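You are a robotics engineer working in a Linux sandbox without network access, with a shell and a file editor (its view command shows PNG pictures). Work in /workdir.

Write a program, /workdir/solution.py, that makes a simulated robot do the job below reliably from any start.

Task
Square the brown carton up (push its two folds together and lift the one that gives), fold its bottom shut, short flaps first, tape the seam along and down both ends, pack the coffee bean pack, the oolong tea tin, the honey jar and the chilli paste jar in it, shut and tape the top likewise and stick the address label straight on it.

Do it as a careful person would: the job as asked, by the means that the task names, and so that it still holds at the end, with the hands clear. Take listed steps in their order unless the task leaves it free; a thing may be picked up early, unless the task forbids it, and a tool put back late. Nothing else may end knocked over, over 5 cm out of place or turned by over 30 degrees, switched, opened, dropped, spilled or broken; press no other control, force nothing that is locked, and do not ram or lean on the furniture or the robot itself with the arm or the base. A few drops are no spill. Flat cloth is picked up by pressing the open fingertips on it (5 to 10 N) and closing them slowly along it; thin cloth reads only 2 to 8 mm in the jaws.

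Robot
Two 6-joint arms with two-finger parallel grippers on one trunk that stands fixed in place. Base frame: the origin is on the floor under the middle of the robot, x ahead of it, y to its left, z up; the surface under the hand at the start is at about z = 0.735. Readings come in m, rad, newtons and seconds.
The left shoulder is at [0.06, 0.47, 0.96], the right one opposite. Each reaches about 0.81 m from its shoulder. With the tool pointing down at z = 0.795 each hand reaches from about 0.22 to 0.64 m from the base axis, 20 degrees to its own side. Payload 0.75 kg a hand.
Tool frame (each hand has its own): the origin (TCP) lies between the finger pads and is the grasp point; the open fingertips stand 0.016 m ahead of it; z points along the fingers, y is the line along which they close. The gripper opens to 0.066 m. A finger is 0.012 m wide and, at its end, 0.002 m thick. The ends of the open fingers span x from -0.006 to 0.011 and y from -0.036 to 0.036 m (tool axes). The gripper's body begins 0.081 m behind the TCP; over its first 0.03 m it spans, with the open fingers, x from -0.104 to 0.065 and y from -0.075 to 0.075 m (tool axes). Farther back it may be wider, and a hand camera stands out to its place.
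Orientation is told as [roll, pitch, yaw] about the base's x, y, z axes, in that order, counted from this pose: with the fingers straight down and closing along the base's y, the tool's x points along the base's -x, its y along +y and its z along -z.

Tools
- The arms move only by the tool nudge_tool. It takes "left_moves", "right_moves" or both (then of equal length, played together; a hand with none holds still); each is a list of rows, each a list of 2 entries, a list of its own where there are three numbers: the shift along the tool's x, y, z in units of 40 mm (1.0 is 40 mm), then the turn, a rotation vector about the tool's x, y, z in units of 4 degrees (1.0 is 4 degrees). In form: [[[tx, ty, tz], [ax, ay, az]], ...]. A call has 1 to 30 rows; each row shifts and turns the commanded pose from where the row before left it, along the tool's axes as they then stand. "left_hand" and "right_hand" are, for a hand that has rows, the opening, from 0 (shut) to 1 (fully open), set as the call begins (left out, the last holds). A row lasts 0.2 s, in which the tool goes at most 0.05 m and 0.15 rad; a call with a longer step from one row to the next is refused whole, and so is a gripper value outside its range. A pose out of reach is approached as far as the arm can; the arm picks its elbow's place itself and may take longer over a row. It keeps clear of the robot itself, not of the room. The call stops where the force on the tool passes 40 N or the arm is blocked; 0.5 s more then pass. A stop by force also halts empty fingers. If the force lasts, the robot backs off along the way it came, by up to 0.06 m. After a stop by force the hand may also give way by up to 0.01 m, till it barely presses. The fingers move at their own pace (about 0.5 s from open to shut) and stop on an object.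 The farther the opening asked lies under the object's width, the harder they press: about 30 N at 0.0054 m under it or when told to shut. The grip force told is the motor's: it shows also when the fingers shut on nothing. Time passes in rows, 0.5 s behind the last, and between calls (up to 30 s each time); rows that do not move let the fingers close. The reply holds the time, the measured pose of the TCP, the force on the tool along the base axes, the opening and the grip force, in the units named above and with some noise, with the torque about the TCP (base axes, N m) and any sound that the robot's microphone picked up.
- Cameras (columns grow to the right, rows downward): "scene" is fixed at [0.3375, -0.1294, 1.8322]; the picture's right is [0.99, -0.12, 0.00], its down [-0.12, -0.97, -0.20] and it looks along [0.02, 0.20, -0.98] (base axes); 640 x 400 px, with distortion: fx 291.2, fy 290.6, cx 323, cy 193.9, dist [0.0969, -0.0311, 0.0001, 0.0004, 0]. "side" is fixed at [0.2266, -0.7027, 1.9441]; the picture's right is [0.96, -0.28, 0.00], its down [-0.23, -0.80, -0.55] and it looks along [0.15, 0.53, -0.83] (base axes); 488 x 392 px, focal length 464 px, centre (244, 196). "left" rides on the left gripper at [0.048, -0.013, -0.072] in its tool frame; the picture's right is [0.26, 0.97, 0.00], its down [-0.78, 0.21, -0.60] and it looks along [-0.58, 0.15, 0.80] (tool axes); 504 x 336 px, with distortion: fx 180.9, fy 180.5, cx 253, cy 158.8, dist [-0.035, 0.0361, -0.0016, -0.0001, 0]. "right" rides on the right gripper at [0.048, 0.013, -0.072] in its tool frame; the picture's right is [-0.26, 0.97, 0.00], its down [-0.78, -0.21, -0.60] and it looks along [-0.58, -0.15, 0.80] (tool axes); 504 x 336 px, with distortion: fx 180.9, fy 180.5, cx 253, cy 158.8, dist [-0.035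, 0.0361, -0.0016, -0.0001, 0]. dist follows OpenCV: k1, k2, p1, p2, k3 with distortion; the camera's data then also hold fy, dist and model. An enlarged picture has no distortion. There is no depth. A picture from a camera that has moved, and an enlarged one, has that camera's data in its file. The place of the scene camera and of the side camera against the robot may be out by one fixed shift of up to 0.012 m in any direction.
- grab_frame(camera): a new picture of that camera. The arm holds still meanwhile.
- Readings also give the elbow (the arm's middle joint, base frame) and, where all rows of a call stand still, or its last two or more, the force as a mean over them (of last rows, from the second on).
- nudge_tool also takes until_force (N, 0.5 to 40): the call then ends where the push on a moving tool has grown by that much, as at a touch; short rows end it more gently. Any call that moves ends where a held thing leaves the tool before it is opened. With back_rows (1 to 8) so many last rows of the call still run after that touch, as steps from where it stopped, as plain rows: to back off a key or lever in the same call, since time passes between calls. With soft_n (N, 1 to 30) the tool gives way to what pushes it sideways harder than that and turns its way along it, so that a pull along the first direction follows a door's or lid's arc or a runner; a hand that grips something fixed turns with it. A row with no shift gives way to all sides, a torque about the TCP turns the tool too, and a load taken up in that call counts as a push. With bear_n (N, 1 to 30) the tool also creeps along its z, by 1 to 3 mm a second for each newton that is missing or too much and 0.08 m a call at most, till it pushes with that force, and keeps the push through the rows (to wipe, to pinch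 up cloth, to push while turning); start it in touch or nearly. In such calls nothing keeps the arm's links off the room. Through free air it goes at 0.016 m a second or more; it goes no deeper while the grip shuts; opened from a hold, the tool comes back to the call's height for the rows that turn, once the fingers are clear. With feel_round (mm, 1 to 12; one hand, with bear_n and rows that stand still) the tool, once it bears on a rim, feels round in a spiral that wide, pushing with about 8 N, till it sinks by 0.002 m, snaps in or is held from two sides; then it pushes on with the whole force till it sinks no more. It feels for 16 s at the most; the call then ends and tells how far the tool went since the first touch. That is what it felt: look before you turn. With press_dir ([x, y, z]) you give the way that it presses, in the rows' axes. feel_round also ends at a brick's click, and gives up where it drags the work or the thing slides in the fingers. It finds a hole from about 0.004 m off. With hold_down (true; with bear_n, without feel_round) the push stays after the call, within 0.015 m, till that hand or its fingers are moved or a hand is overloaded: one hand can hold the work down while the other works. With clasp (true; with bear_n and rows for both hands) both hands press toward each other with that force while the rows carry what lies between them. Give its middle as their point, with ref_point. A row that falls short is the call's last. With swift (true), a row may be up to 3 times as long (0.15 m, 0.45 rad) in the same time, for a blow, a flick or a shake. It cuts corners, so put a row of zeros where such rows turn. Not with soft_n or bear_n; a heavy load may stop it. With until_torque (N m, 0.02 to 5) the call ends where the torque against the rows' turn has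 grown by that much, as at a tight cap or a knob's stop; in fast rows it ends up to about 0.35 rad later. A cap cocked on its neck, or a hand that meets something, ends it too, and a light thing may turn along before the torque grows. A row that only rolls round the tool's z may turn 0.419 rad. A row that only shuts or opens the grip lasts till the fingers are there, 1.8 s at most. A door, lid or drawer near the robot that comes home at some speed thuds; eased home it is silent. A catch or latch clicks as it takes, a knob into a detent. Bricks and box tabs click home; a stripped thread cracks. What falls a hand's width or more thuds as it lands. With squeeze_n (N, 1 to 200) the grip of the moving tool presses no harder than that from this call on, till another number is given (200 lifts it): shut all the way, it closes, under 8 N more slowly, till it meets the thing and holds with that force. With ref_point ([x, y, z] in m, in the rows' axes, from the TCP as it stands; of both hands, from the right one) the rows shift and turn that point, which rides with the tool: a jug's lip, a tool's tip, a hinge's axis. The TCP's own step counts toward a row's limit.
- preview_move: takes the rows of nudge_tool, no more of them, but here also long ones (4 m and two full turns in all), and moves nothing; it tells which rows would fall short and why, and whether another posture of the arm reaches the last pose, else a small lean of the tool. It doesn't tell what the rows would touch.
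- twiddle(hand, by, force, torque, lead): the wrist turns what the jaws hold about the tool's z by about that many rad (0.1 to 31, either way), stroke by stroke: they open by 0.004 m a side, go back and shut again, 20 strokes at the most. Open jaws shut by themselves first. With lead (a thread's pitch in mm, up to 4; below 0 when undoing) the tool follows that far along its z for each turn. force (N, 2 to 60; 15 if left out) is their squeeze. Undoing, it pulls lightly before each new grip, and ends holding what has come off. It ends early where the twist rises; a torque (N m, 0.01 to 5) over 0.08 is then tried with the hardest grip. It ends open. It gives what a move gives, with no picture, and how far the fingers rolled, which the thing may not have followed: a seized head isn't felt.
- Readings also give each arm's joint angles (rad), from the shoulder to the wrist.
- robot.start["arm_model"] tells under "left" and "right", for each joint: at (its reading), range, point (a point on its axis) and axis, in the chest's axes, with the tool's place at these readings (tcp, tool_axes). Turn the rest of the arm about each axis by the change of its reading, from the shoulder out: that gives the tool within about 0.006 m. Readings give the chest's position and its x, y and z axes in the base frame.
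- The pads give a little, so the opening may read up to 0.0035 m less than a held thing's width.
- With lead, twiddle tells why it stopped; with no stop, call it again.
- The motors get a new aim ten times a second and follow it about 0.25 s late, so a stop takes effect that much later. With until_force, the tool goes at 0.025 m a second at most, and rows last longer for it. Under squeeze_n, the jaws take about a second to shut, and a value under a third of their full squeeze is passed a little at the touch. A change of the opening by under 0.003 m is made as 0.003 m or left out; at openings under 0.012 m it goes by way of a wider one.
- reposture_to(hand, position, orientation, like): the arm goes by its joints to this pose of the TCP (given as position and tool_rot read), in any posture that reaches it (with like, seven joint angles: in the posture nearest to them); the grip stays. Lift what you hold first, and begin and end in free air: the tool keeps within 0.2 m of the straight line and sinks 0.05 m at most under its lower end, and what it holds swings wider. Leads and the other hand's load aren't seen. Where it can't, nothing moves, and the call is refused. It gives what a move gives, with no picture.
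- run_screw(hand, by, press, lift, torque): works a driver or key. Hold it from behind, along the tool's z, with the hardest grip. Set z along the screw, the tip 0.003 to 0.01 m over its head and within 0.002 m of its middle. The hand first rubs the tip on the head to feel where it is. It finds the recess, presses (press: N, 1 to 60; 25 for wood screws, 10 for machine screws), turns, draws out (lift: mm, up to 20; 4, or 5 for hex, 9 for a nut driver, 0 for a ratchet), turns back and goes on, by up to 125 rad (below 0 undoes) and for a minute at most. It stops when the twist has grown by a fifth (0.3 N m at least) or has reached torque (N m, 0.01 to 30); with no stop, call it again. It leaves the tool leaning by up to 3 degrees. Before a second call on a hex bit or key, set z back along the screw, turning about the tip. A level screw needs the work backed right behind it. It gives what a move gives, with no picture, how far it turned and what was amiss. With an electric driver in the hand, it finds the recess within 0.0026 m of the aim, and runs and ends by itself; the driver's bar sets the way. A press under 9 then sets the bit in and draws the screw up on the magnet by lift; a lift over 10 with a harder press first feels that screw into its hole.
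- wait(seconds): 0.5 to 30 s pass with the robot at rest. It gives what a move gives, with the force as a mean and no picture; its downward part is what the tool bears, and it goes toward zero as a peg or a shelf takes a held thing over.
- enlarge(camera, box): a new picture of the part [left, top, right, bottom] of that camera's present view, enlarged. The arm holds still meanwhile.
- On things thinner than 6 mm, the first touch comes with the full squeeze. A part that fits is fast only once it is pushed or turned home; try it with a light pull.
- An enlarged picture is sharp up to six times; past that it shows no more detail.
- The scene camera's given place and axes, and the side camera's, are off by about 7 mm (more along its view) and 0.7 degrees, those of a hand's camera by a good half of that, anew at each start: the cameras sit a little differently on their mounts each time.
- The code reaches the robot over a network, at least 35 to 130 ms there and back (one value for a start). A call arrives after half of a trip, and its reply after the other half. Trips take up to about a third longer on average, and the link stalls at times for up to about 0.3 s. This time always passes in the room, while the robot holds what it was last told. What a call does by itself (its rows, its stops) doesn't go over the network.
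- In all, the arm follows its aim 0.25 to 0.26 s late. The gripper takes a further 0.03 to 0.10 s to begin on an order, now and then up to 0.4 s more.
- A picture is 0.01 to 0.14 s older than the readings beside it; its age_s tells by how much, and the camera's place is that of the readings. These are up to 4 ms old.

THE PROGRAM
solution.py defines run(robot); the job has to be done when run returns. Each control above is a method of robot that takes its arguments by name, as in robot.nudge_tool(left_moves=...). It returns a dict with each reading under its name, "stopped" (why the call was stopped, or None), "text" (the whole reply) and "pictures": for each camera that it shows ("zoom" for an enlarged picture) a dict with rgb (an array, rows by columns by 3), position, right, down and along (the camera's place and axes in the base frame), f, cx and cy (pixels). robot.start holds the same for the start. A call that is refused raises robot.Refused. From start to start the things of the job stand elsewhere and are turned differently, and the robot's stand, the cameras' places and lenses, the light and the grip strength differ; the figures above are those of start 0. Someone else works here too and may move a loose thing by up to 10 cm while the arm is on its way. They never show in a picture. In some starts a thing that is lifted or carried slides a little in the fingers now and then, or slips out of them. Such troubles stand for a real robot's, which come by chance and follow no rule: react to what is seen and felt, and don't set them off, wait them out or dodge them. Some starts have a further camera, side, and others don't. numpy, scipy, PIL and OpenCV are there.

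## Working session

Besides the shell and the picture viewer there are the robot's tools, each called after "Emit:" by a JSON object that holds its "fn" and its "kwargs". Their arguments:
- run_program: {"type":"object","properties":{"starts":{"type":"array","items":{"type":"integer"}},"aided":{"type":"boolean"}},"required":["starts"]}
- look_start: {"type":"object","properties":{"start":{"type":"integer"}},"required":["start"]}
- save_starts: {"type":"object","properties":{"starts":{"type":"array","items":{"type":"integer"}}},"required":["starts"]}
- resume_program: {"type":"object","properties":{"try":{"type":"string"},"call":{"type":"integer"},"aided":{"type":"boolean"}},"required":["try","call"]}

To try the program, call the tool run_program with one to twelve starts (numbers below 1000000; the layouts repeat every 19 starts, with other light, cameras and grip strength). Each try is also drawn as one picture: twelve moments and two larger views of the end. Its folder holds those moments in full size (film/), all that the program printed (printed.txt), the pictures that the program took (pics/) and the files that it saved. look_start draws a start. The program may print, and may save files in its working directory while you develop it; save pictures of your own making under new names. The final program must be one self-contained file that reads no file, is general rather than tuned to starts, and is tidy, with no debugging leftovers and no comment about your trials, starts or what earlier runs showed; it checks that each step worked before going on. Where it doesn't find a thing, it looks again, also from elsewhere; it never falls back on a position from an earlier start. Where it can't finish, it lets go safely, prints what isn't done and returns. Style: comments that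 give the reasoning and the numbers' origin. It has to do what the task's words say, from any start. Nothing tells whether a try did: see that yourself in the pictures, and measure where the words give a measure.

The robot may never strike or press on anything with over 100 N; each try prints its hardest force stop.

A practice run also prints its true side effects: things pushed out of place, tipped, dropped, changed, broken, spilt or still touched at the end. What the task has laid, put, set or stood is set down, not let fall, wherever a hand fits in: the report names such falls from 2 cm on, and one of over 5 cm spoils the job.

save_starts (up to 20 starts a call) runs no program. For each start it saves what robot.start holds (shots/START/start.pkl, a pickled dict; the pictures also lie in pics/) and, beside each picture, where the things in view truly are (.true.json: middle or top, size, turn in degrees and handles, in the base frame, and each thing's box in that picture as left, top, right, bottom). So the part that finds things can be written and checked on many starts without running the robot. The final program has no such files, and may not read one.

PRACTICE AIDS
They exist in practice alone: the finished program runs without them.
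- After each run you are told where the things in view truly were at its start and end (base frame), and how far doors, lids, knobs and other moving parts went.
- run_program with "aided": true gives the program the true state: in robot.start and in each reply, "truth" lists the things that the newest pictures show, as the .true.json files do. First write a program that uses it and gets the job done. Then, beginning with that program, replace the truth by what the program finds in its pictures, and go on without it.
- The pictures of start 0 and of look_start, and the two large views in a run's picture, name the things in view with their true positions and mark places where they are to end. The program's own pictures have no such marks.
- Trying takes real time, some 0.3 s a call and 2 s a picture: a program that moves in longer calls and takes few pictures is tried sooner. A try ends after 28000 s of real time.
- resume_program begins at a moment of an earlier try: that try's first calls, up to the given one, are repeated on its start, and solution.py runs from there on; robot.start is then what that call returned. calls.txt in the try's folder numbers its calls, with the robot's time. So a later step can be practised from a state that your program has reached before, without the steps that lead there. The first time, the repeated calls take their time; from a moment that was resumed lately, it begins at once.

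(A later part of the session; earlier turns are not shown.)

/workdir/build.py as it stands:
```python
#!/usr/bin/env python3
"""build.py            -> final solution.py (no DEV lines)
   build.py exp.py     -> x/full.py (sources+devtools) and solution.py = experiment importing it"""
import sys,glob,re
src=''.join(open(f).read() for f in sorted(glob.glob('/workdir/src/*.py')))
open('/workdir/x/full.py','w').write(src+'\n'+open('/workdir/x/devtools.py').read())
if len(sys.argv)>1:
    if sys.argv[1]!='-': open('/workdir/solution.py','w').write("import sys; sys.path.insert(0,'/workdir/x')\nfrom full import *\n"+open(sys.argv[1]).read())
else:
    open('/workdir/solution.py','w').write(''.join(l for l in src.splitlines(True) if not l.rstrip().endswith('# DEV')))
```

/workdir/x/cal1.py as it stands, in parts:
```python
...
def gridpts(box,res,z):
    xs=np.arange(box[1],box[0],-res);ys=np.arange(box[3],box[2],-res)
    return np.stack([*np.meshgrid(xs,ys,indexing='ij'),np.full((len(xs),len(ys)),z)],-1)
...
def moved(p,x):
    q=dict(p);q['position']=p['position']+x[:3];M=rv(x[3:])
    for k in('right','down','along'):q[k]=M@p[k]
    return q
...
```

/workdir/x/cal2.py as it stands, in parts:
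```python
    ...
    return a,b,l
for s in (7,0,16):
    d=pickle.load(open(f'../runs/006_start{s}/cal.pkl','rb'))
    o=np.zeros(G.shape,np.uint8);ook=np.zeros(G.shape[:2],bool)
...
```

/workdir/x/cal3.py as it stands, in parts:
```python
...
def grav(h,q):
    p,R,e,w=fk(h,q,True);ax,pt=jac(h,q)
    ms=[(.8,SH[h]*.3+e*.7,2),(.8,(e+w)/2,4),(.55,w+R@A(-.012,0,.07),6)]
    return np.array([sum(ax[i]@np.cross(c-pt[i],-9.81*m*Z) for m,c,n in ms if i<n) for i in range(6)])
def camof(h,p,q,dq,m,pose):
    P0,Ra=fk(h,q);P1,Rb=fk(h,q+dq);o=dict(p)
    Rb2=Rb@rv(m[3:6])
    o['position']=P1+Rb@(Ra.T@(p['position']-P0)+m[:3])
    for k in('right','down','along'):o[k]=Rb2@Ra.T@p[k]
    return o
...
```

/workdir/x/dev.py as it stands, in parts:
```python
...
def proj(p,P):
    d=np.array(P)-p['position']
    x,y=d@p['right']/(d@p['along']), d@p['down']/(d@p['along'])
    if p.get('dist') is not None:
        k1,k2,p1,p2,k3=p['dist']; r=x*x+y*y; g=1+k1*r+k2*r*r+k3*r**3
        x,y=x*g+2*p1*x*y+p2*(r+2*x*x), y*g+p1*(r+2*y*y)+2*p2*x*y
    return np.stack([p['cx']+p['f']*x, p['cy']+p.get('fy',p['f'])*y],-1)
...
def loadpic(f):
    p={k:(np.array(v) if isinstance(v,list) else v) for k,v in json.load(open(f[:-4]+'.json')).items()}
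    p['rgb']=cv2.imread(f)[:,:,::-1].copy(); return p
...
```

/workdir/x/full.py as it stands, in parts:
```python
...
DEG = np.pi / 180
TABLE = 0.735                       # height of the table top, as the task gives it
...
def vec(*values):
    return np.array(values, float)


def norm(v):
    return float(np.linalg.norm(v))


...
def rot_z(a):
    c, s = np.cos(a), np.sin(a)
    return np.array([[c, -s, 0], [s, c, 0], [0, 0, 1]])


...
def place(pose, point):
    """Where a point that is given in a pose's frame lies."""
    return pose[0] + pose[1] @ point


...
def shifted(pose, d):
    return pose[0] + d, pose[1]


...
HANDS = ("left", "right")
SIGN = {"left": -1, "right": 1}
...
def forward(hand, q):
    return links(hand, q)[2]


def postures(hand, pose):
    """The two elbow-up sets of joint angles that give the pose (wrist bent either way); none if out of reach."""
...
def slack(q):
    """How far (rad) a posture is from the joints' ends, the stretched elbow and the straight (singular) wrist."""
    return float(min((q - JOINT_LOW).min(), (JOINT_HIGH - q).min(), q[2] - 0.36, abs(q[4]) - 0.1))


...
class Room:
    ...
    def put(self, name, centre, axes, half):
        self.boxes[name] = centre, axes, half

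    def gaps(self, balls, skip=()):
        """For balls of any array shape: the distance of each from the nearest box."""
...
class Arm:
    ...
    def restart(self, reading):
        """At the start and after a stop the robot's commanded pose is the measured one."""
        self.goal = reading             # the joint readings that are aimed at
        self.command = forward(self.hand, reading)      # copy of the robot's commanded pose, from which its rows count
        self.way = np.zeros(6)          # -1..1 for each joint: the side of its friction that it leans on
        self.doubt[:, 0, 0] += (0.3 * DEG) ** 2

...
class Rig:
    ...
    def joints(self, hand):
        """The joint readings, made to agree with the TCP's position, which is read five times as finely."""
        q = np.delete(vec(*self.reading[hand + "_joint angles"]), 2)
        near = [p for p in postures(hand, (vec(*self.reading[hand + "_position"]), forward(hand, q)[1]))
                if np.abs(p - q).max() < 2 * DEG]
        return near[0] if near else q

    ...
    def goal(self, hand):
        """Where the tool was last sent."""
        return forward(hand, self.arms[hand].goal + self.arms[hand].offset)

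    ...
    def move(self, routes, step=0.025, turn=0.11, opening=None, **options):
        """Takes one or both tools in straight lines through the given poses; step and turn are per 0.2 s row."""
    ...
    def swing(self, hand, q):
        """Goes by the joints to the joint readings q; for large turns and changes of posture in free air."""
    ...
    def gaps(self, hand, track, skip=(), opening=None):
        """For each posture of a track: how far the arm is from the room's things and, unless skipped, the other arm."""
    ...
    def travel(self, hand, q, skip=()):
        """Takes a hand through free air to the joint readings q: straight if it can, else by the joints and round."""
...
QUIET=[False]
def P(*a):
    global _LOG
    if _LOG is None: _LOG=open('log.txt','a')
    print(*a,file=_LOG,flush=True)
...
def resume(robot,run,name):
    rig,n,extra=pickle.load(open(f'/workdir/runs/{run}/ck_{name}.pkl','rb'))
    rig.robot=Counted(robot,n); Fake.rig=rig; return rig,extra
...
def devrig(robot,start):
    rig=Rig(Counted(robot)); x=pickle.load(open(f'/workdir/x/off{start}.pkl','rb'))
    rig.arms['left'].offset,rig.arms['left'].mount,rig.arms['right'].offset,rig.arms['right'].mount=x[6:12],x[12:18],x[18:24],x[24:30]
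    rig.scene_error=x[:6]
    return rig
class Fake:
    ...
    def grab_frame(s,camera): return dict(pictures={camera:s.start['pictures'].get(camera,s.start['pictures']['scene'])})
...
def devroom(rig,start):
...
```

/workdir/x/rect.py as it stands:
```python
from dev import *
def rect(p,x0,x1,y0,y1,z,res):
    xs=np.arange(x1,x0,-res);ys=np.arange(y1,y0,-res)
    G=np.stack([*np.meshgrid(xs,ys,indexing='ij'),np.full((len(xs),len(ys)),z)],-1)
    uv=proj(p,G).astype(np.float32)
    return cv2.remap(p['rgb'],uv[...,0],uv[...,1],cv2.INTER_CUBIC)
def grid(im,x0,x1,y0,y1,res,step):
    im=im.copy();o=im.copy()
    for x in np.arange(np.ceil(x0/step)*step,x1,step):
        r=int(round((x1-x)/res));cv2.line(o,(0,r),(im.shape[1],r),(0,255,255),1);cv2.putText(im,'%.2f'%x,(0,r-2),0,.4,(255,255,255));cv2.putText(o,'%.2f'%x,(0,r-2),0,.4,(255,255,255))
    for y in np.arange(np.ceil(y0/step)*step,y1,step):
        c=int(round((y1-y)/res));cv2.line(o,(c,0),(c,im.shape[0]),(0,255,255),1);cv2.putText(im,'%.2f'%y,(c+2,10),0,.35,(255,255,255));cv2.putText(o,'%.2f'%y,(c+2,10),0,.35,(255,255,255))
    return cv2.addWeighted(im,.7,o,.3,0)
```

View /workdir/v/m.png

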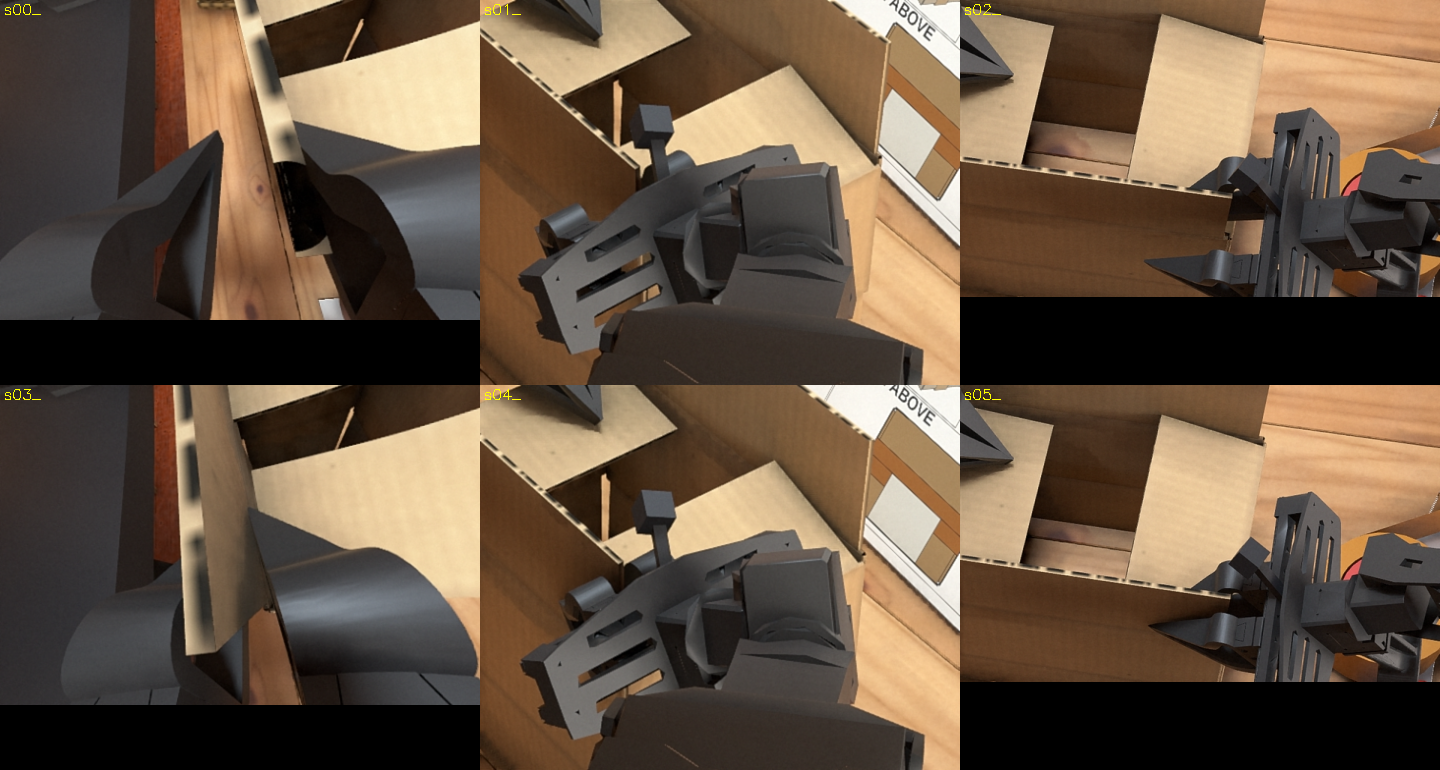

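```bash
cd /workdir/x && cat > t1.py <<'EOF'
from full import *
import dev
x=pickle.load(open('off7.pkl','rb')); off=x[18:24]; m=x[24:30]
rig,n,ex=pickle.load(open('../runs/041_start7/ck_near60.pkl','rb'))
print(rig.arms['right'].offset/DEG, off/DEG, rig.joints('right'), rig.arms['right'].goal)
p=dev.loadpic('../runs/043_start7/s03_.png')
T=(vec(0.3647, -0.0309,  0.9281),np.array([[ 0.0032,  1.    ,  0.0018],[ 0.5746, -0.0033,  0.8184],[ 0.8184, -0.0016, -0.5746]]))
print([np.round(q,2) for q in postures('right',T)])
print('cam read',p['position'],'cam true',place(T,vec(.048,.013,-.072)+m[:3]))
for q in postures('right',T): print(place(forward('right',q-off),vec(.048,.013,-.072)), forward('right',q-off)[0])
EOF
python3 t1.py
```

```text
[-0.8902 -0.1152 -0.3234  3.3764 -3.7393  1.4983] [-0.8902 -0.1152 -0.3234  3.3764 -3.7393  1.4983] [0.5708 0.7056 1.3913 1.241  1.4359 2.1201] [0.598  0.7463 1.4003 1.2835 1.4505 2.1323]
[array([0.74, 0.38, 1.81, 1.33, 0.67, 1.31]), array([ 0.74,  0.38,  1.81, -1.81, -0.67, -1.83])]
cam read [ 0.3576 -0.0589  1.0043] cam true [ 0.3757 -0.0565  1.0089]
[ 0.3578 -0.0583  1.0034] [ 0.3421 -0.0306  0.9219]
[ 0.3741 -0.06    1.0004] [ 0.3677 -0.0334  0.9173]
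```

```bash
cd /workdir/x && cat > t1.py <<'EOF'
from full import *
import dev,cal3
from cal1 import *
x=pickle.load(open('off7.pkl','rb')); off=x[18:24]; m=x[24:30]
p=dev.loadpic('../runs/043_start7/s03_.png')
T=(vec(0.3647, -0.0309,  0.9281),np.array([[ 0.0032,  1.    ,  0.0018],[ 0.5746, -0.0033,  0.8184],[ 0.8184, -0.0016, -0.5746]]))
q=postures('right',T)[0]-off
c=cal3.camof('right',p,q,off,m,0)
im=cv2.resize(p['rgb'][:,:,::-1],None,fx=2,fy=2)
E=vec(.4297,.0388,.8613)
def line(a,b,col):
    pts=np.linspace(a,b,20); d=(pts-c['position'])@c['along']; pts=pts[d>.01]
    cv2.polylines(im,[(dev.proj(c,pts)*2).astype(np.int32)],False,col,1)
F=vec(.353,.042,.861)
line(F+vec(0,-.11,.126),F+vec(0,.11,.126),(0,0,255)); line(F+vec(.002,-.11,.051),F+vec(.002,.11,.051),(0,0,255)); line(F+vec(0,-.11,.126),F+vec(0,-.11,.051),(0,0,255))
B=vec(.507,.036,.861)
line(B+vec(-.002,-.11,.051),B+vec(-.002,.11,.051),(0,255,0))
S=vec(.431,-.071,.907); u=vec(0,np.sin(76*DEG),np.cos(76*DEG))*.076+vec(0,-.001,.0035)
line(S+u-X*.072,S+u+X*.072,(255,0,0));line(S+X*.072,S+u+X*.072,(255,0,0));line(S-X*.072,S+u-X*.072,(255,0,0))
cv2.imwrite('../v/m.png',im)
print(c['position'])
EOF
python3 t1.py
```

```text
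[ 0.3755 -0.057   1.0098]
```

View /workdir/v/m.png

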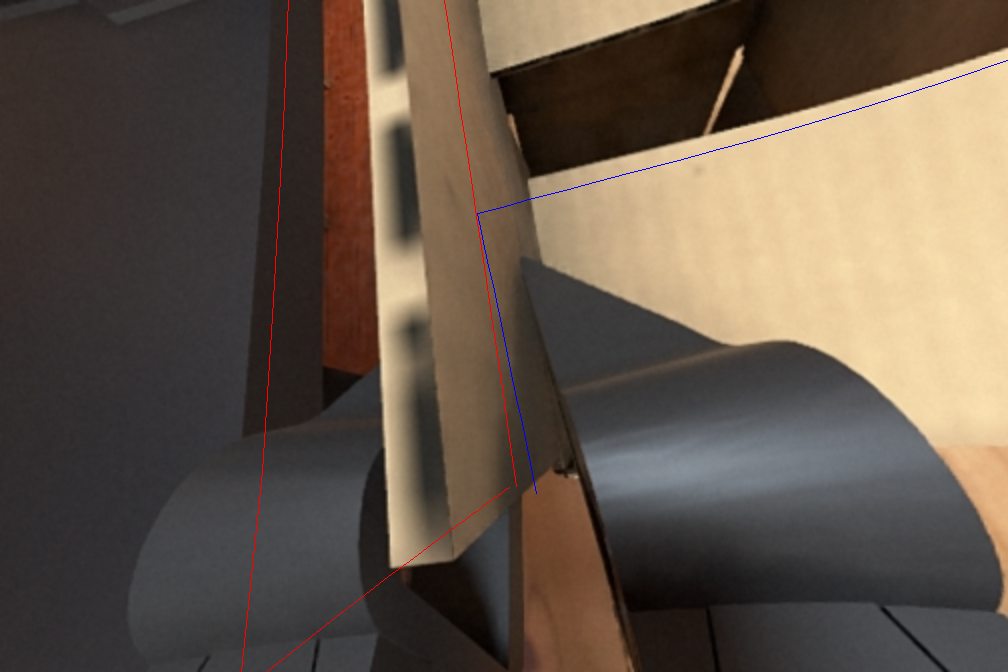

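```bash
cd /workdir && cat > e1.py <<'EOF'
import full
def run(robot):
    rig,ex=resume(robot,'038_start7','short'); QUIET[0]=True; devroom(rig,7); rng=np.random.default_rng(2)
    E=vec(.441,.043,.861)
    rig.move({h:shifted(rig.goal(h),Z*.06+Y*.04*-SIGN[h]) for h in HANDS})
    rig.room.put('carton',E,np.eye(3),vec(.08,.115,.127))
    old=pickle.load(open('/workdir/runs/042_start7/cal.pkl','rb'))
    out={'scene':old['scene'],'hand':[],'truth':old['truth']}
    for h in HANDS:
        qs=[]
        while len(qs)<14:
            q=rng.uniform([-.2,-.6,.5,-2.8,-1.7,-2.9],[1.3,.9,2.4,2.8,2.0,2.9]); T=forward(h,q)
            if len(qs)<4: q=vec(.3,.3,1.8,1.33,.67,1.31)+rng.uniform(-.3,.3,6); T=forward(h,q)
            c=place(T,vec(.048,0,-.072)); d=T[1]@vec(-.58,0,.8)
            if slack(q)<.15 or d[2]>-.55 or T[1][2,2]>-.15 or not .95<c[2]<1.08: continue
            g=c+d*(TABLE-c[2])/d[2]
            if not(.36<g[0]<.7 and .2<abs(g[1])<.6): continue
            if rig.gaps(h,[q],opening=.066).min()<.035: continue
            qs.append(q)
        while qs:
            k=int(np.argmin([np.abs(q-rig.arms[h].goal).sum() for q in qs])); q=qs.pop(k); q0=rig.joints(h)
            try: rig.travel(h,q)
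            except (Trouble,robot.Refused) as e: P('skip',e); rig.arms[h].restart(rig.joints(h)); continue
            out['hand'].append((h,rig.joints(h),forward(h,rig.joints(h)),q0,rig.robot.grab_frame(camera=h)['pictures'][h],rig.reading['text'],rig.arms[h].command))
    pickle.dump(out,open('cal.pkl','wb')); P(len(out['hand']))
EOF
./build.py e1.py && ./dry 7 ; tail -3 /tmp/dry/log.txt
```

```text
dry ok, rows 123
28
```

Emit:
{"fn": "resume_program", "kwargs": {"try": "038_start7", "call": 84, "aided": true}}

```text
start 7: the program ran to its end; ended at 187 s after 59 calls; force stops 0; side effects: none; picture: runs/044_start7/film.png
truly, at the start (base frame, m): brown carton middle [0.361, 0.13, 0.737], turned -91.0 degrees; coffee bean pack middle [0.369, 0.528, 0.779], turned -28.0 degrees; brown carton inside top [0.316, 0.131, 0.813], turned -91.0 degrees; oolong tea tin middle [0.449, 0.486, 0.776], turned -28.0 degrees; honey jar middle [0.327, 0.449, 0.771], turned -28.0 degrees; chilli paste jar middle [0.406, 0.406, 0.765], turned -28.0 degrees; address label middle [0.394, -0.356, 0.81], turned -90.0 degrees; label feeder middle [0.42, -0.356, 0.772], turned -90.0 degrees; red tape gun middle [0.419, -0.195, 0.764], turned 4.0 degrees; flat produce tray middle [0.388, 0.467, 0.742], turned -28.0 degrees; brown carton left bottom flap middle [0.276, 0.166, 0.743], turned to 0.0 degrees (shut 90.0, open 0.0); brown carton left wall middle [0.361, 0.165, 0.743], turned to 2.0 degrees (shut 90.0, open 0.0); brown carton front bottom flap middle [0.272, 0.131, 0.737], turned to 0.0 degrees (shut 90.0, open 0.0)
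truly, at the end (base frame, m): brown carton middle [0.364, 0.044, 0.861], turned -89.0 degrees; coffee bean pack middle [0.369, 0.528, 0.779], turned -28.0 degrees; brown carton inside top [0.441, 0.046, 0.906], turned -89.0 degrees; oolong tea tin middle [0.449, 0.486, 0.776], turned -28.0 degrees; honey jar middle [0.327, 0.449, 0.771], turned -28.0 degrees; chilli paste jar middle [0.406, 0.406, 0.765], turned -28.0 degrees; address label middle [0.394, -0.356, 0.81], turned -90.0 degrees; label feeder middle [0.42, -0.356, 0.772], turned -90.0 degrees; brown carton front bottom flap middle [0.364, 0.044, 0.95], turned to 0.6 degrees (shut 90.0, open 0.0); brown carton right bottom flap middle [0.444, -0.039, 0.932], turned to 52.1 degrees (shut 90.0, open 0.0); brown carton right wall middle [0.443, -0.069, 0.861], turned to 87.4 degrees (shut 90.0, open 0.0); brown carton front top flap middle [0.364, 0.044, 0.773], turned to 0.5 degrees (shut 90.0, open 0.0); brown carton right top flap middle [0.443, -0.069, 0.777], turned to 0.2 degrees (shut 90.0, open 0.0); red tape gun middle [0.419, -0.198, 0.764], turned 1.0 degrees; brown carton left bottom flap middle [0.438, 0.125, 0.932], turned to 50.9 degrees (shut 90.0, open 0.0); brown carton back bottom flap middle [0.517, 0.041, 0.95], turned to 0.4 degrees (shut 90.0, open 0.0)
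truly, parts that move: brown carton left bottom flap turns from 90 (shut) to 0 (open) degrees: 0 at the start, 0 to 50.9 on the way, 50.9 at the end; brown carton left wall turns from 90 (shut) to 0 (open) degrees: 2 at the start, 2 to 87.4 on the way, 87.4 at the end; brown carton front bottom flap turns from 90 (shut) to 0 (open) degrees: 0 at the start, 0 to 0.6 on the way, 0.6 at the end; brown carton right bottom flap turns from 90 (shut) to 0 (open) degrees: 52.1 at the start, 52.1 to 52.1 on the way, 52.1 at the end; brown carton right wall turns from 90 (shut) to 0 (open) degrees: 87.4 at the start, 87.4 to 87.4 on the way, 87.4 at the end; brown carton back bottom flap turns from 90 (shut) to 0 (open) degrees: 0.4 at the start, 0.4 to 0.4 on the way, 0.4 at the end; brown carton back wall turns from 90 (shut) to 0 (open) degrees: 92.6 at the start, 92.6 to 92.6 on the way, 92.6 at the end; brown carton right top flap turns from 90 (shut) to 0 (open) degrees: 0.2 at the start, 0.2 to 0.2 on the way, 0.2 at the end
```

```bash
cd /workdir/x && sed -e 's/for s in (7,0,16)/for s in (7,)/; s/006_start/044_start/; s/loc{s}/locr{s}/' cal2.py > cal2r.py && python3 cal2r.py | cut -c1-600 && cat > t2.py <<'EOF'
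from cal3 import *
np.set_printoptions(precision=2,suppress=True,linewidth=160)
x=pickle.load(open('fit7.pkl','rb'))['off']
for run,loc in (('044','locr'),):
    d=pickle.load(open(f'../runs/{run}_start7/cal.pkl','rb'));L=pickle.load(open(f'{loc}7.pkl','rb'));C=d['scene'][0]['position']
    for (h,q,pose,q0,p,txt,cmd),r in zip(d['hand'],L):
        if r is None or not .0003<r[4]<.0012 or len(r[1])<15: continue
        a=x[6:42] if h=='left' else x[42:78]
        rr=(r[1]-C)@rv(x[3:6]).T;c=C+x[:3];Pw=c+rr*((TZ-c[2])/rr[:,2:3])
        cam=camof(h,p,q,a[:6],a[6:12],pose)
        e=(onz(cam,r[2],TZ)-Pw).mean(0)
        print(h,q,len(Pw),e[:2]*1000)
EOF
python3 t2.py
```

```text
(33, 0.6) (26, 0.7) (11, 1.0) (15, 0.0) (11, 0.5) (12, 0.4) (28, 0.8) (20, 0.6) (31, 0.7) (50, 0.5) (48, 0.4) (11, 58.4) (23, 0.9) None (65, 0.6) (54, 0.6) (135, 0.7) (98, 0.6) (94, 0.9) (167, 0.6) (209, 0.7) (12, 10.9) (118, 0.5) (15, 0.6) (40, 0.6) (38, 0.7) (62, 0.7) (47, 0.8) 
left [ 0.74  0.08  1.74 -0.26  1.12  2.1 ] 33 [2.22 0.48]
left [ 0.88  0.09  1.7  -0.29  1.38  2.56] 26 [-1.    0.39]
left [-0.2  -0.15  2.29  1.28  0.95  0.39] 28 [-0.65 -0.24]
left [0.   0.05 2.03 1.1  0.76 1.25] 20 [ 0.05 -2.01]
left [0.03 0.32 1.91 1.11 0.73 1.09] 31 [-0.47 -1.05]
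left [0.08 0.27 2.04 1.11 0.47 1.12] 50 [-0.86  0.72]
left [0.17 0.29 2.03 1.17 0.65 1.22] 48 [-1.74 -3.11]
left [ 0.94 -0.6   2.39  2.8  -0.96 -0.85] 23 [-0.59 -1.84]
right [ 0.44  0.14  1.83 -0.13  1.08  2.49] 65 [ 0.58 -0.87]
right [0.26 0.42 1.86 1.02 0.64 1.61] 54 [2.73 3.2 ]
right [0.22 0.38 1.82 1.15 0.76 1.3 ] 135 [2.19 3.45]
right [0.06 0.39 1.97 1.41 0.96 1.09] 98 [0.53 0.94]
right [0.21 0.08 2.05 1.24 0.46 1.07] 94 [ 1.25 -0.34]
right [0.   0.3  1.93 0.99 0.32 1.27] 167 [1.04 1.56]
right [ 0.52  0.17  2.29  1.07 -0.45  2.5 ] 209 [10.01 10.62]
right [-0.08  0.15  1.99  2.7  -0.76  1.14] 118 [2.1  5.36]
right [ 0.76 -0.45  2.31  0.08  1.23  1.11] 15 [ 1.26 -1.8 ]
right [ 0.83 -0.42  2.37 -0.52  1.43  0.18] 40 [2.82 0.1 ]
right [ 0.18 -0.02  1.9  -0.14  1.58  0.  ] 38 [0.17 1.03]
right [ 0.26  0.12  1.72  0.18  1.61 -0.3 ] 62 [1.05 1.99]
right [-0.09 -0.15  2.21 -0.23  0.64 -0.84] 47 [ 2.46 -0.81]
```

```bash
cd /workdir/x && cat > t2.py <<'EOF'
from cal3 import *
np.set_printoptions(precision=2,suppress=True,linewidth=160)
for s,run,loc in ((7,'042','locw'),(7,'044','locr'),(16,'042','locw')):
    x=pickle.load(open(f'fit{s}.pkl','rb'))['off']
    d=pickle.load(open(f'../runs/{run}_start{s}/cal.pkl','rb'));L=pickle.load(open(f'{loc}{s}.pkl','rb'));C=d['scene'][0]['position'];n=0
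    for (h,q,pose,q0,p,txt,cmd),r in zip(d['hand'],L):
        if r is None or not .0003<r[4]<.0012 or len(r[1])<18: continue
        a=x[6:42] if h=='left' else x[42:78]
        rr=(r[1]-C)@rv(x[3:6]).T;c=C+x[:3];Pw=c+rr*((TZ-c[2])/rr[:,2:3])
        cam=camof(h,p,q,a[:6],a[6:12],pose)
        e=(onz(cam,r[2],TZ)-Pw).mean(0); n+=1
        if np.linalg.norm(e)>.0035:
            f=lambda dq:np.r_[(proj(camof(h,p,q,a[:6]+dq,a[6:12],pose),Pw)-r[2]).ravel(),dq/D*.5]
            dq=least_squares(f,np.zeros(6),x_scale=.01).x
            print(s,run,h,q,len(Pw),e[:2]*1000,'dq',dq/D,'age',p.get('age_s'),'g',grav(h,q)[3:],'moved',(q-q0)[3:])
    print(n)
EOF
python3 t2.py
```

```text
7 042 left [ 1.21  0.72  1.11 -1.08  1.42 -2.18] 65 [1.7  3.24] dq [-0.1   0.36 -0.58  0.35 -0.12 -0.19] age 0.1 g [ 0.3  -0.09  0.04] moved [-0.66  0.35  0.25]
7 042 right [ 0.82 -0.25  2.22 -0.84  1.1  -0.29] 73 [4.11 1.26] dq [0.23 0.08 0.01 0.13 0.36 0.11] age 0.106 g [ 0.2   0.02 -0.04] moved [-0.3  -0.35  0.07]
7 042 right [ 0.84 -0.06  2.12 -0.87  0.57 -0.45] 43 [2.2  2.74] dq [ 0.49 -0.34 -0.1   0.38  1.07 -0.09] age 0.106 g [ 0.09  0.13 -0.05] moved [-0.03 -0.53 -0.17]
7 042 right [ 0.64  0.62  1.36 -1.56 -0.47 -1.6 ] 76 [13.09 12.2 ] dq [ 0.54 -0.5   1.4  -0.91  0.71  1.28] age 0.108 g [-0.16  0.07 -0.01] moved [-0.26 -1.11 -0.66]
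7 042 right [ 0.23 -0.43  2.2  -0.    1.03 -0.61] 54 [-4.87 -0.63] dq [-0.04 -0.14 -0.06  0.   -0.11 -0.18] age 0.114 g [-0.04  0.17 -0.01] moved [-0.58  0.52  1.7 ]
7 042 right [ 1.01  0.76  1.05  2.25 -0.59  1.2 ] 103 [-3.61  1.04] dq [-0.06  0.01 -0.14 -0.42 -0.12  0.06] age 0.12 g [ 0.14 -0.13 -0.  ] moved [ 0.15  0.25 -0.01]
102
7 044 left [0.17 0.29 2.03 1.17 0.65 1.22] 48 [-1.74 -3.11] dq [ 0.31 -0.26  0.2  -0.48 -1.    0.21] age 0.127 g [-0.12 -0.05  0.  ] moved [0.06 0.18 0.11]
7 044 right [0.26 0.42 1.86 1.02 0.64 1.61] 54 [2.73 3.2 ] dq [-0.11 -0.04  0.12 -0.85  0.12  0.04] age 0.124 g [-0.12 -0.03 -0.01] moved [ 1.15 -0.44 -0.88]
7 044 right [0.22 0.38 1.82 1.15 0.76 1.3 ] 135 [2.19 3.45] dq [-0.24  0.34  0.34  0.66 -0.19 -1.1 ] age 0.124 g [-0.16 -0.05  0.  ] moved [ 0.13  0.12 -0.31]
7 044 right [ 0.52  0.17  2.29  1.07 -0.45  2.5 ] 209 [10.01 10.62] dq [-0.67  0.24  0.43 -0.57  0.21 -1.22] age 0.122 g [ 0.08  0.2  -0.  ] moved [ 0.08 -0.77  1.23]
7 044 right [-0.08  0.15  1.99  2.7  -0.76  1.14] 118 [2.1  5.36] dq [-0.37 -0.27  0.41 -0.48  0.23  0.05] age 0.101 g [ 0.06 -0.04 -0.  ] moved [ 0.68  0.21 -1.17]
20
100
```

```bash
cd /workdir && cat > e1.py <<'EOF'
import full
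def run(robot):
    rig=devrig(robot,7); QUIET[0]=True; devroom(rig,7)
    old=pickle.load(open('/workdir/runs/042_start7/cal.pkl','rb'))
    out={'scene':old['scene'],'hand':[],'truth':old['truth']}
    h='right'
    def shot():
        q0=rig.before[h]; out['hand'].append((h,rig.joints(h),forward(h,rig.joints(h)),q0,rig.robot.grab_frame(camera=h)['pictures'][h],rig.reading['text'],rig.arms[h].command))
    def wait(): rig.reading=rig.robot.wait(seconds=1)
    q=vec(.755,.382,1.816,1.27,.735,1.284)
    for dq in ((0,0,0,0,0,0),(-.15,0,0,0,0,0),(-.3,0,0,0,0,0),(-.5,0,0,0,0,0),(0,.15,-.3,0,0,0),(0,0,0,0,0,0)):
        rig.travel(h,q+vec(*dq)); shot(); wait(); shot()
    q=vec(.52,.17,2.29,1.07,-.45,2.5)
    rig.travel(h,vec(0,.3,1.93,.99,.32,1.27)); rig.swing(h,q); shot(); wait(); shot()
    for a in(-.7,-.45,-.2,.2,.4,-.45):
        q[4]=a; rig.swing(h,q); shot(); wait(); shot()
    pickle.dump(out,open('cal.pkl','wb')); P(len(out['hand']))
EOF
./build.py e1.py && ./dry 7 ; tail -3 /tmp/dry/log.txt
```

```text
dry ok, rows 50
26
```

Emit:
{"fn": "run_program", "kwargs": {"starts": [7], "aided": true}}

```text
start 7: the program ran to its end; ended at 44 s after 53 calls; force stops 0; side effects: none; picture: runs/045_start7/film.png
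truly, at the start (base frame, m): brown carton middle [0.361, 0.13, 0.737], turned -91.0 degrees; coffee bean pack middle [0.369, 0.528, 0.779], turned -28.0 degrees; brown carton inside top [0.316, 0.131, 0.813], turned -91.0 degrees; oolong tea tin middle [0.449, 0.486, 0.776], turned -28.0 degrees; honey jar middle [0.327, 0.449, 0.771], turned -28.0 degrees; chilli paste jar middle [0.406, 0.406, 0.765], turned -28.0 degrees; address label middle [0.394, -0.356, 0.81], turned -90.0 degrees; label feeder middle [0.42, -0.356, 0.772], turned -90.0 degrees; red tape gun middle [0.419, -0.195, 0.764], turned 4.0 degrees; flat produce tray middle [0.388, 0.467, 0.742], turned -28.0 degrees; brown carton left bottom flap middle [0.276, 0.166, 0.743], turned to 0.0 degrees (shut 90.0, open 0.0); brown carton left wall middle [0.361, 0.165, 0.743], turned to 2.0 degrees (shut 90.0, open 0.0); brown carton front bottom flap middle [0.272, 0.131, 0.737], turned to 0.0 degrees (shut 90.0, open 0.0)
truly, at the end (base frame, m): brown carton middle [0.361, 0.13, 0.737], turned -91.0 degrees; coffee bean pack middle [0.369, 0.528, 0.779], turned -28.0 degrees; brown carton inside top [0.316, 0.131, 0.813], turned -91.0 degrees; oolong tea tin middle [0.449, 0.486, 0.776], turned -28.0 degrees; honey jar middle [0.327, 0.449, 0.771], turned -28.0 degrees; chilli paste jar middle [0.406, 0.406, 0.765], turned -28.0 degrees; address label middle [0.394, -0.356, 0.81], turned -90.0 degrees; label feeder middle [0.42, -0.356, 0.772], turned -90.0 degrees; red tape gun middle [0.419, -0.195, 0.764], turned 4.0 degrees; brown carton right wall middle [0.357, -0.056, 0.739], turned to 2.0 degrees (shut 90.0, open 0.0); brown carton back top flap middle [0.446, -0.022, 0.746], turned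 to 0.0 degrees (shut 90.0, open 0.0); brown carton back wall middle [0.357, -0.02, 0.746], turned to 178.0 degrees (shut 90.0, open 0.0); flat produce tray middle [0.388, 0.467, 0.742], turned -28.0 degrees; brown carton left bottom flap middle [0.276, 0.166, 0.743], turned to 0.0 degrees (shut 90.0, open 0.0); brown carton back bottom flap middle [0.268, -0.018, 0.746], turned to 0.0 degrees (shut 90.0, open 0.0); brown carton left wall middle [0.361, 0.165, 0.743], turned to 2.0 degrees (shut 90.0, open 0.0)
truly, parts that move: brown carton left bottom flap turns from 90 (shut) to 0 (open) degrees: 0 at the start, 0 to 0 on the way, 0 at the end; brown carton left wall turns from 90 (shut) to 0 (open) degrees: 2 at the start, 2 to 2 on the way, 2 at the end; brown carton front bottom flap turns from 90 (shut) to 0 (open) degrees: 0 at the start, 0 to 0 on the way, 0 at the end; brown carton back wall turns from 90 (shut) to 0 (open) degrees: 178 at the start, 178 to 178 on the way, 178 at the end; brown carton right wall turns from 90 (shut) to 0 (open) degrees: 2 at the start, 2 to 2 on the way, 2 at the end; brown carton back bottom flap turns from 90 (shut) to 0 (open) degrees: 0 at the start, 0 to 0 on the way, 0 at the end; brown carton back top flap turns from 90 (shut) to 0 (open) degrees: 0 at the start, 0 to 0 on the way, 0 at the end; brown carton front top flap turns from 90 (shut) to 0 (open) degrees: 0 at the start, 0 to 0 on the way, 0 at the end
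```

```bash
cd /workdir/x && sed -e 's/for s in (7,0,16)/for s in (7,)/; s/006_start/045_start/; s/loc{s}/locr{s}/' cal2.py > cal2r.py && python3 cal2r.py | cut -c1-600 && sed -i "s/for s,run,loc in .*/for s,run,loc in ((7,'045','locr'),):/; s/>.0035/>0/; s/,'age',p.get('age_s'),'g',grav(h,q)\[3:\]//" t2.py && python3 t2.py
```

```text
(90, 0.8) (89, 0.7) (70, 0.6) (72, 0.6) (90, 0.6) (76, 0.6) (129, 0.8) (140, 0.8) (73, 0.7) (81, 0.7) (77, 0.7) (92, 0.7) (146, 0.6) (157, 0.7) (100, 0.8) (125, 0.7) (138, 0.7) (153, 0.7) (117, 0.8) (97, 0.6) (61, 0.8) (57, 0.7) (18, 0.4) (19, 0.9) (160, 0.7) (153, 0.7) 
7 045 right [0.75 0.38 1.82 1.25 0.73 1.29] 90 [2.01 2.35] dq [-0.2  -0.19  0.68  0.43  0.16 -1.26] moved [ 1.25 -0.76  1.29]
7 045 right [0.76 0.38 1.82 1.26 0.72 1.28] 89 [1.53 0.58] dq [ 0.18 -0.27  0.44  0.22 -0.26 -0.25] moved [ 1.26 -0.77  1.28]
7 045 right [0.61 0.38 1.81 1.25 0.72 1.29] 70 [ 2.83 -0.48] dq [ 0.32  0.12  0.13  0.33 -0.24 -0.4 ] moved [-0.   -0.    0.01]
7 045 right [0.61 0.38 1.81 1.25 0.72 1.29] 72 [0.84 1.46] dq [-0.15 -0.1   0.48  0.61  0.05 -0.87] moved [-0.01 -0.    0.01]
7 045 right [0.45 0.38 1.81 1.26 0.73 1.29] 90 [ 3.05 -0.18] dq [ 0.01  0.24  0.21  0.7   0.22 -1.05] moved [ 0.    0.   -0.01]
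7 045 right [0.45 0.38 1.81 1.25 0.72 1.29] 76 [1.28 1.73] dq [-0.32  0.87  0.07  1.64  0.45 -2.26] moved [ 0.    0.   -0.01]
7 045 right [0.26 0.38 1.81 1.26 0.72 1.29] 129 [1.73 0.4 ] dq [-0.04  0.14  0.1   0.25  0.15 -0.51] moved [ 0.01 -0.   -0.  ]
7 045 right [0.25 0.38 1.81 1.26 0.73 1.29] 140 [0.83 2.18] dq [-0.19  0.22  0.12  0.4   0.15 -0.67] moved [ 0.01  0.   -0.  ]
7 045 right [0.75 0.52 1.52 1.26 0.73 1.28] 73 [-0.79  4.45] dq [ 0.12 -0.18  0.79  0.62 -0.72 -1.03] moved [-0.    0.   -0.01]
7 045 right [0.75 0.53 1.52 1.26 0.73 1.29] 81 [0.56 0.65] dq [ 0.27  0.02  0.48  0.65 -0.59 -1.06] moved [-0.01  0.   -0.  ]
7 045 right [0.75 0.38 1.81 1.25 0.73 1.29] 77 [-2.58 -2.8 ] dq [ 0.25  0.25  0.09  0.98 -0.59 -1.17] moved [-0.   -0.    0.01]
7 045 right [0.76 0.38 1.81 1.25 0.73 1.3 ] 92 [1.   0.29] dq [ 0.02 -0.14  0.46  0.56 -0.1  -0.74] moved [-0.01 -0.    0.01]
7 045 right [ 0.52  0.18  2.29  1.09 -0.45  2.49] 146 [9.44 9.76] dq [-0.22  0.54  0.15  0.45 -0.41 -1.88] moved [ 0.09 -0.77  1.23]
7 045 right [ 0.52  0.17  2.29  1.08 -0.44  2.48] 157 [-1.46  0.59] dq [-0.47  0.25  0.37 -2.43 -0.07  2.2 ] moved [ 0.08 -0.77  1.23]
7 045 right [ 0.52  0.17  2.29  1.07 -0.69  2.5 ] 100 [ 3.13 -0.15] dq [-0.38  0.3   0.12 -0.84  0.36  0.8 ] moved [-0.02 -0.25  0.02]
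7 045 right [ 0.52  0.17  2.29  1.07 -0.7   2.5 ] 125 [-1.5   1.16] dq [-0.33  0.14 -0.07 -0.51  0.13  0.27] moved [-0.02 -0.25  0.02]
7 045 right [ 0.52  0.17  2.29  1.08 -0.46  2.5 ] 138 [-6.06  3.97] dq [ 0.15  0.56 -0.14 -0.53 -1.19  0.68] moved [ 0.01  0.24 -0.01]
7 045 right [ 0.52  0.17  2.29  1.07 -0.45  2.49] 153 [-1.43  0.76] dq [-0.12  0.38  0.13 -1.36 -0.39  1.39] moved [ 0.01  0.25 -0.01]
7 045 right [ 0.52  0.17  2.29  1.06 -0.21  2.51] 117 [-3.4  -2.54] dq [-0.36  0.12 -0.02 -2.69  0.15  2.45] moved [-0.01  0.24  0.01]
7 045 right [ 0.52  0.17  2.29  1.07 -0.21  2.51] 97 [-1.42 -0.97] dq [ 0.09  0.28  0.07 -1.94 -0.41  1.97] moved [-0.01  0.24  0.01]
7 045 right [0.52 0.17 2.29 1.05 0.19 2.52] 61 [ 4.24 18.55] dq [-0.04  0.23  0.36 -1.53 -0.52  1.53] moved [-0.01  0.4   0.01]
7 045 right [0.52 0.17 2.29 1.06 0.19 2.51] 57 [2.16 5.43] dq [-0.42  0.36 -0.13  0.31  0.55 -0.46] moved [-0.    0.4   0.01]
7 045 right [0.52 0.17 2.29 1.06 0.39 2.51] 18 [1.03 5.41] dq [ 0.1   0.02  0.33  0.66 -0.43 -0.68] moved [ 0.    0.19 -0.  ]
7 045 right [0.52 0.17 2.29 1.06 0.39 2.51] 19 [1.27 2.93] dq [-0.71  0.59 -0.18  0.86  0.97 -1.04] moved [ 0.    0.19 -0.01]
7 045 right [ 0.52  0.17  2.29  1.09 -0.44  2.48] 160 [1.98 2.2 ] dq [-0.06  0.51  0.09 -0.86 -0.4   0.71] moved [ 0.03 -0.83 -0.03]
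7 045 right [ 0.52  0.17  2.29  1.08 -0.44  2.49] 153 [-1.18  0.57] dq [-0.44  0.06  0.25 -1.63  0.16  1.4 ] moved [ 0.02 -0.83 -0.02]
26
```

```bash
cd /workdir/x && cat > t1.py <<'EOF'
from full import *
import dev,cal3
from cal1 import moved
x=pickle.load(open('off7.pkl','rb'))
T=(vec(0.3647, -0.0309,  0.9281),np.array([[ 0.0032,  1.    ,  0.0018],[ 0.5746, -0.0033,  0.8184],[ 0.8184, -0.0016, -0.5746]]))
out=[]
for f,F,w in (('s02_',vec(.365,.043,.861),.015),('s05_',vec(.353,.042,.861),.002)):
    p=dev.loadpic(f'../runs/043_start7/{f}.png'); c=moved(p,x[:6])
    im=p['rgb'][:,:,::-1].copy()
    def line(a,b,col): cv2.polylines(im,[(dev.proj(c,np.array([a,b]))).astype(np.int32)],False,col,1)
    line(F+vec(0,-.11,.126),F+vec(0,.11,.126),(0,0,255)); line(F+vec(0,-.11,.126),F+vec(0,-.11,.051),(0,0,255))
    for s in(-1,1): line(place(T,vec(0,s*w,.016)),place(T,vec(0,s*w,-.08)),(0,255,0))
    line(place(T,vec(0,-.075,-.088)),place(T,vec(0,.075,-.088)),(0,255,0))
    out.append(im)
cv2.imwrite('../v/m.png',np.hstack(out))
EOF
python3 t1.py
```

```text
(no output)
```

View /workdir/v/m.png

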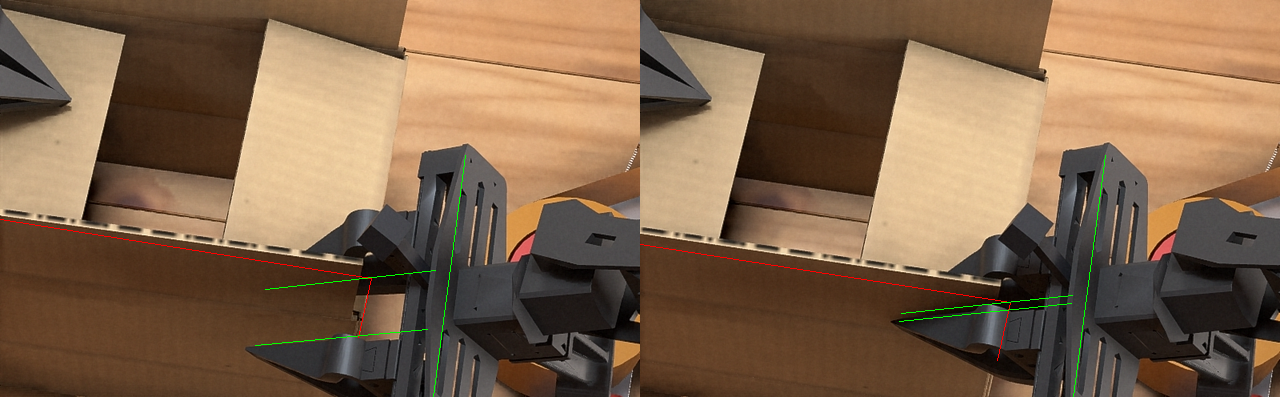

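```bash
cd /workdir/x && cat > t1.py <<'EOF'
from full import *
import dev,cal3
from cal1 import moved,gridpts
import glob
out=[]
for s in (7,16):
    x=pickle.load(open(f'fit{s}.pkl','rb'))['off']
    d=pickle.load(open(f'../runs/042_start{s}/cal.pkl','rb'))
    T={t['name']:t for t in d['truth']}
    row=[]
    for n,z,hw in (('chilli paste jar',.79,(.026,.026)),('oolong tea tin',.812,(.025,.025)),('address label',.81,(.038,.057)),('brown carton',.7385,(.11,.127))):
        c=vec(*T[n]['centre']); R=rot_z(T[n]['yaw']*DEG); r=.075 if n!='brown carton' else .15
        G=gridpts((c[0]-r,c[0]+r,c[1]-r,c[1]+r),r/160,z); best=None
        o=np.zeros(G.shape,np.uint8)
        for p in d['scene']:
            uv=dev.proj(moved(p,x[:6]),G).astype(np.float32);H,W=p['rgb'].shape[:2]
            ok=(uv[...,0]>1)&(uv[...,0]<W-2)&(uv[...,1]>1)&(uv[...,1]<H-2); o[ok]=cv2.remap(p['rgb'],uv[...,0],uv[...,1],cv2.INTER_LINEAR)[ok]
        o=o[:320,:320,::-1].copy()
        pts=np.array([R@vec(a*hw[0],b*hw[1],0) for a,b in((1,1),(1,-1),(-1,-1),(-1,1))])
        cv2.polylines(o,[np.c_[160-pts[:,1]/r*160,160-pts[:,0]/r*160].astype(np.int32)],True,(0,255,0),1)
        row.append(o)
    out.append(np.hstack(row))
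cv2.imwrite('../v/m.png',np.vstack(out))
EOF
python3 t1.py
```

```text
(no output)
```

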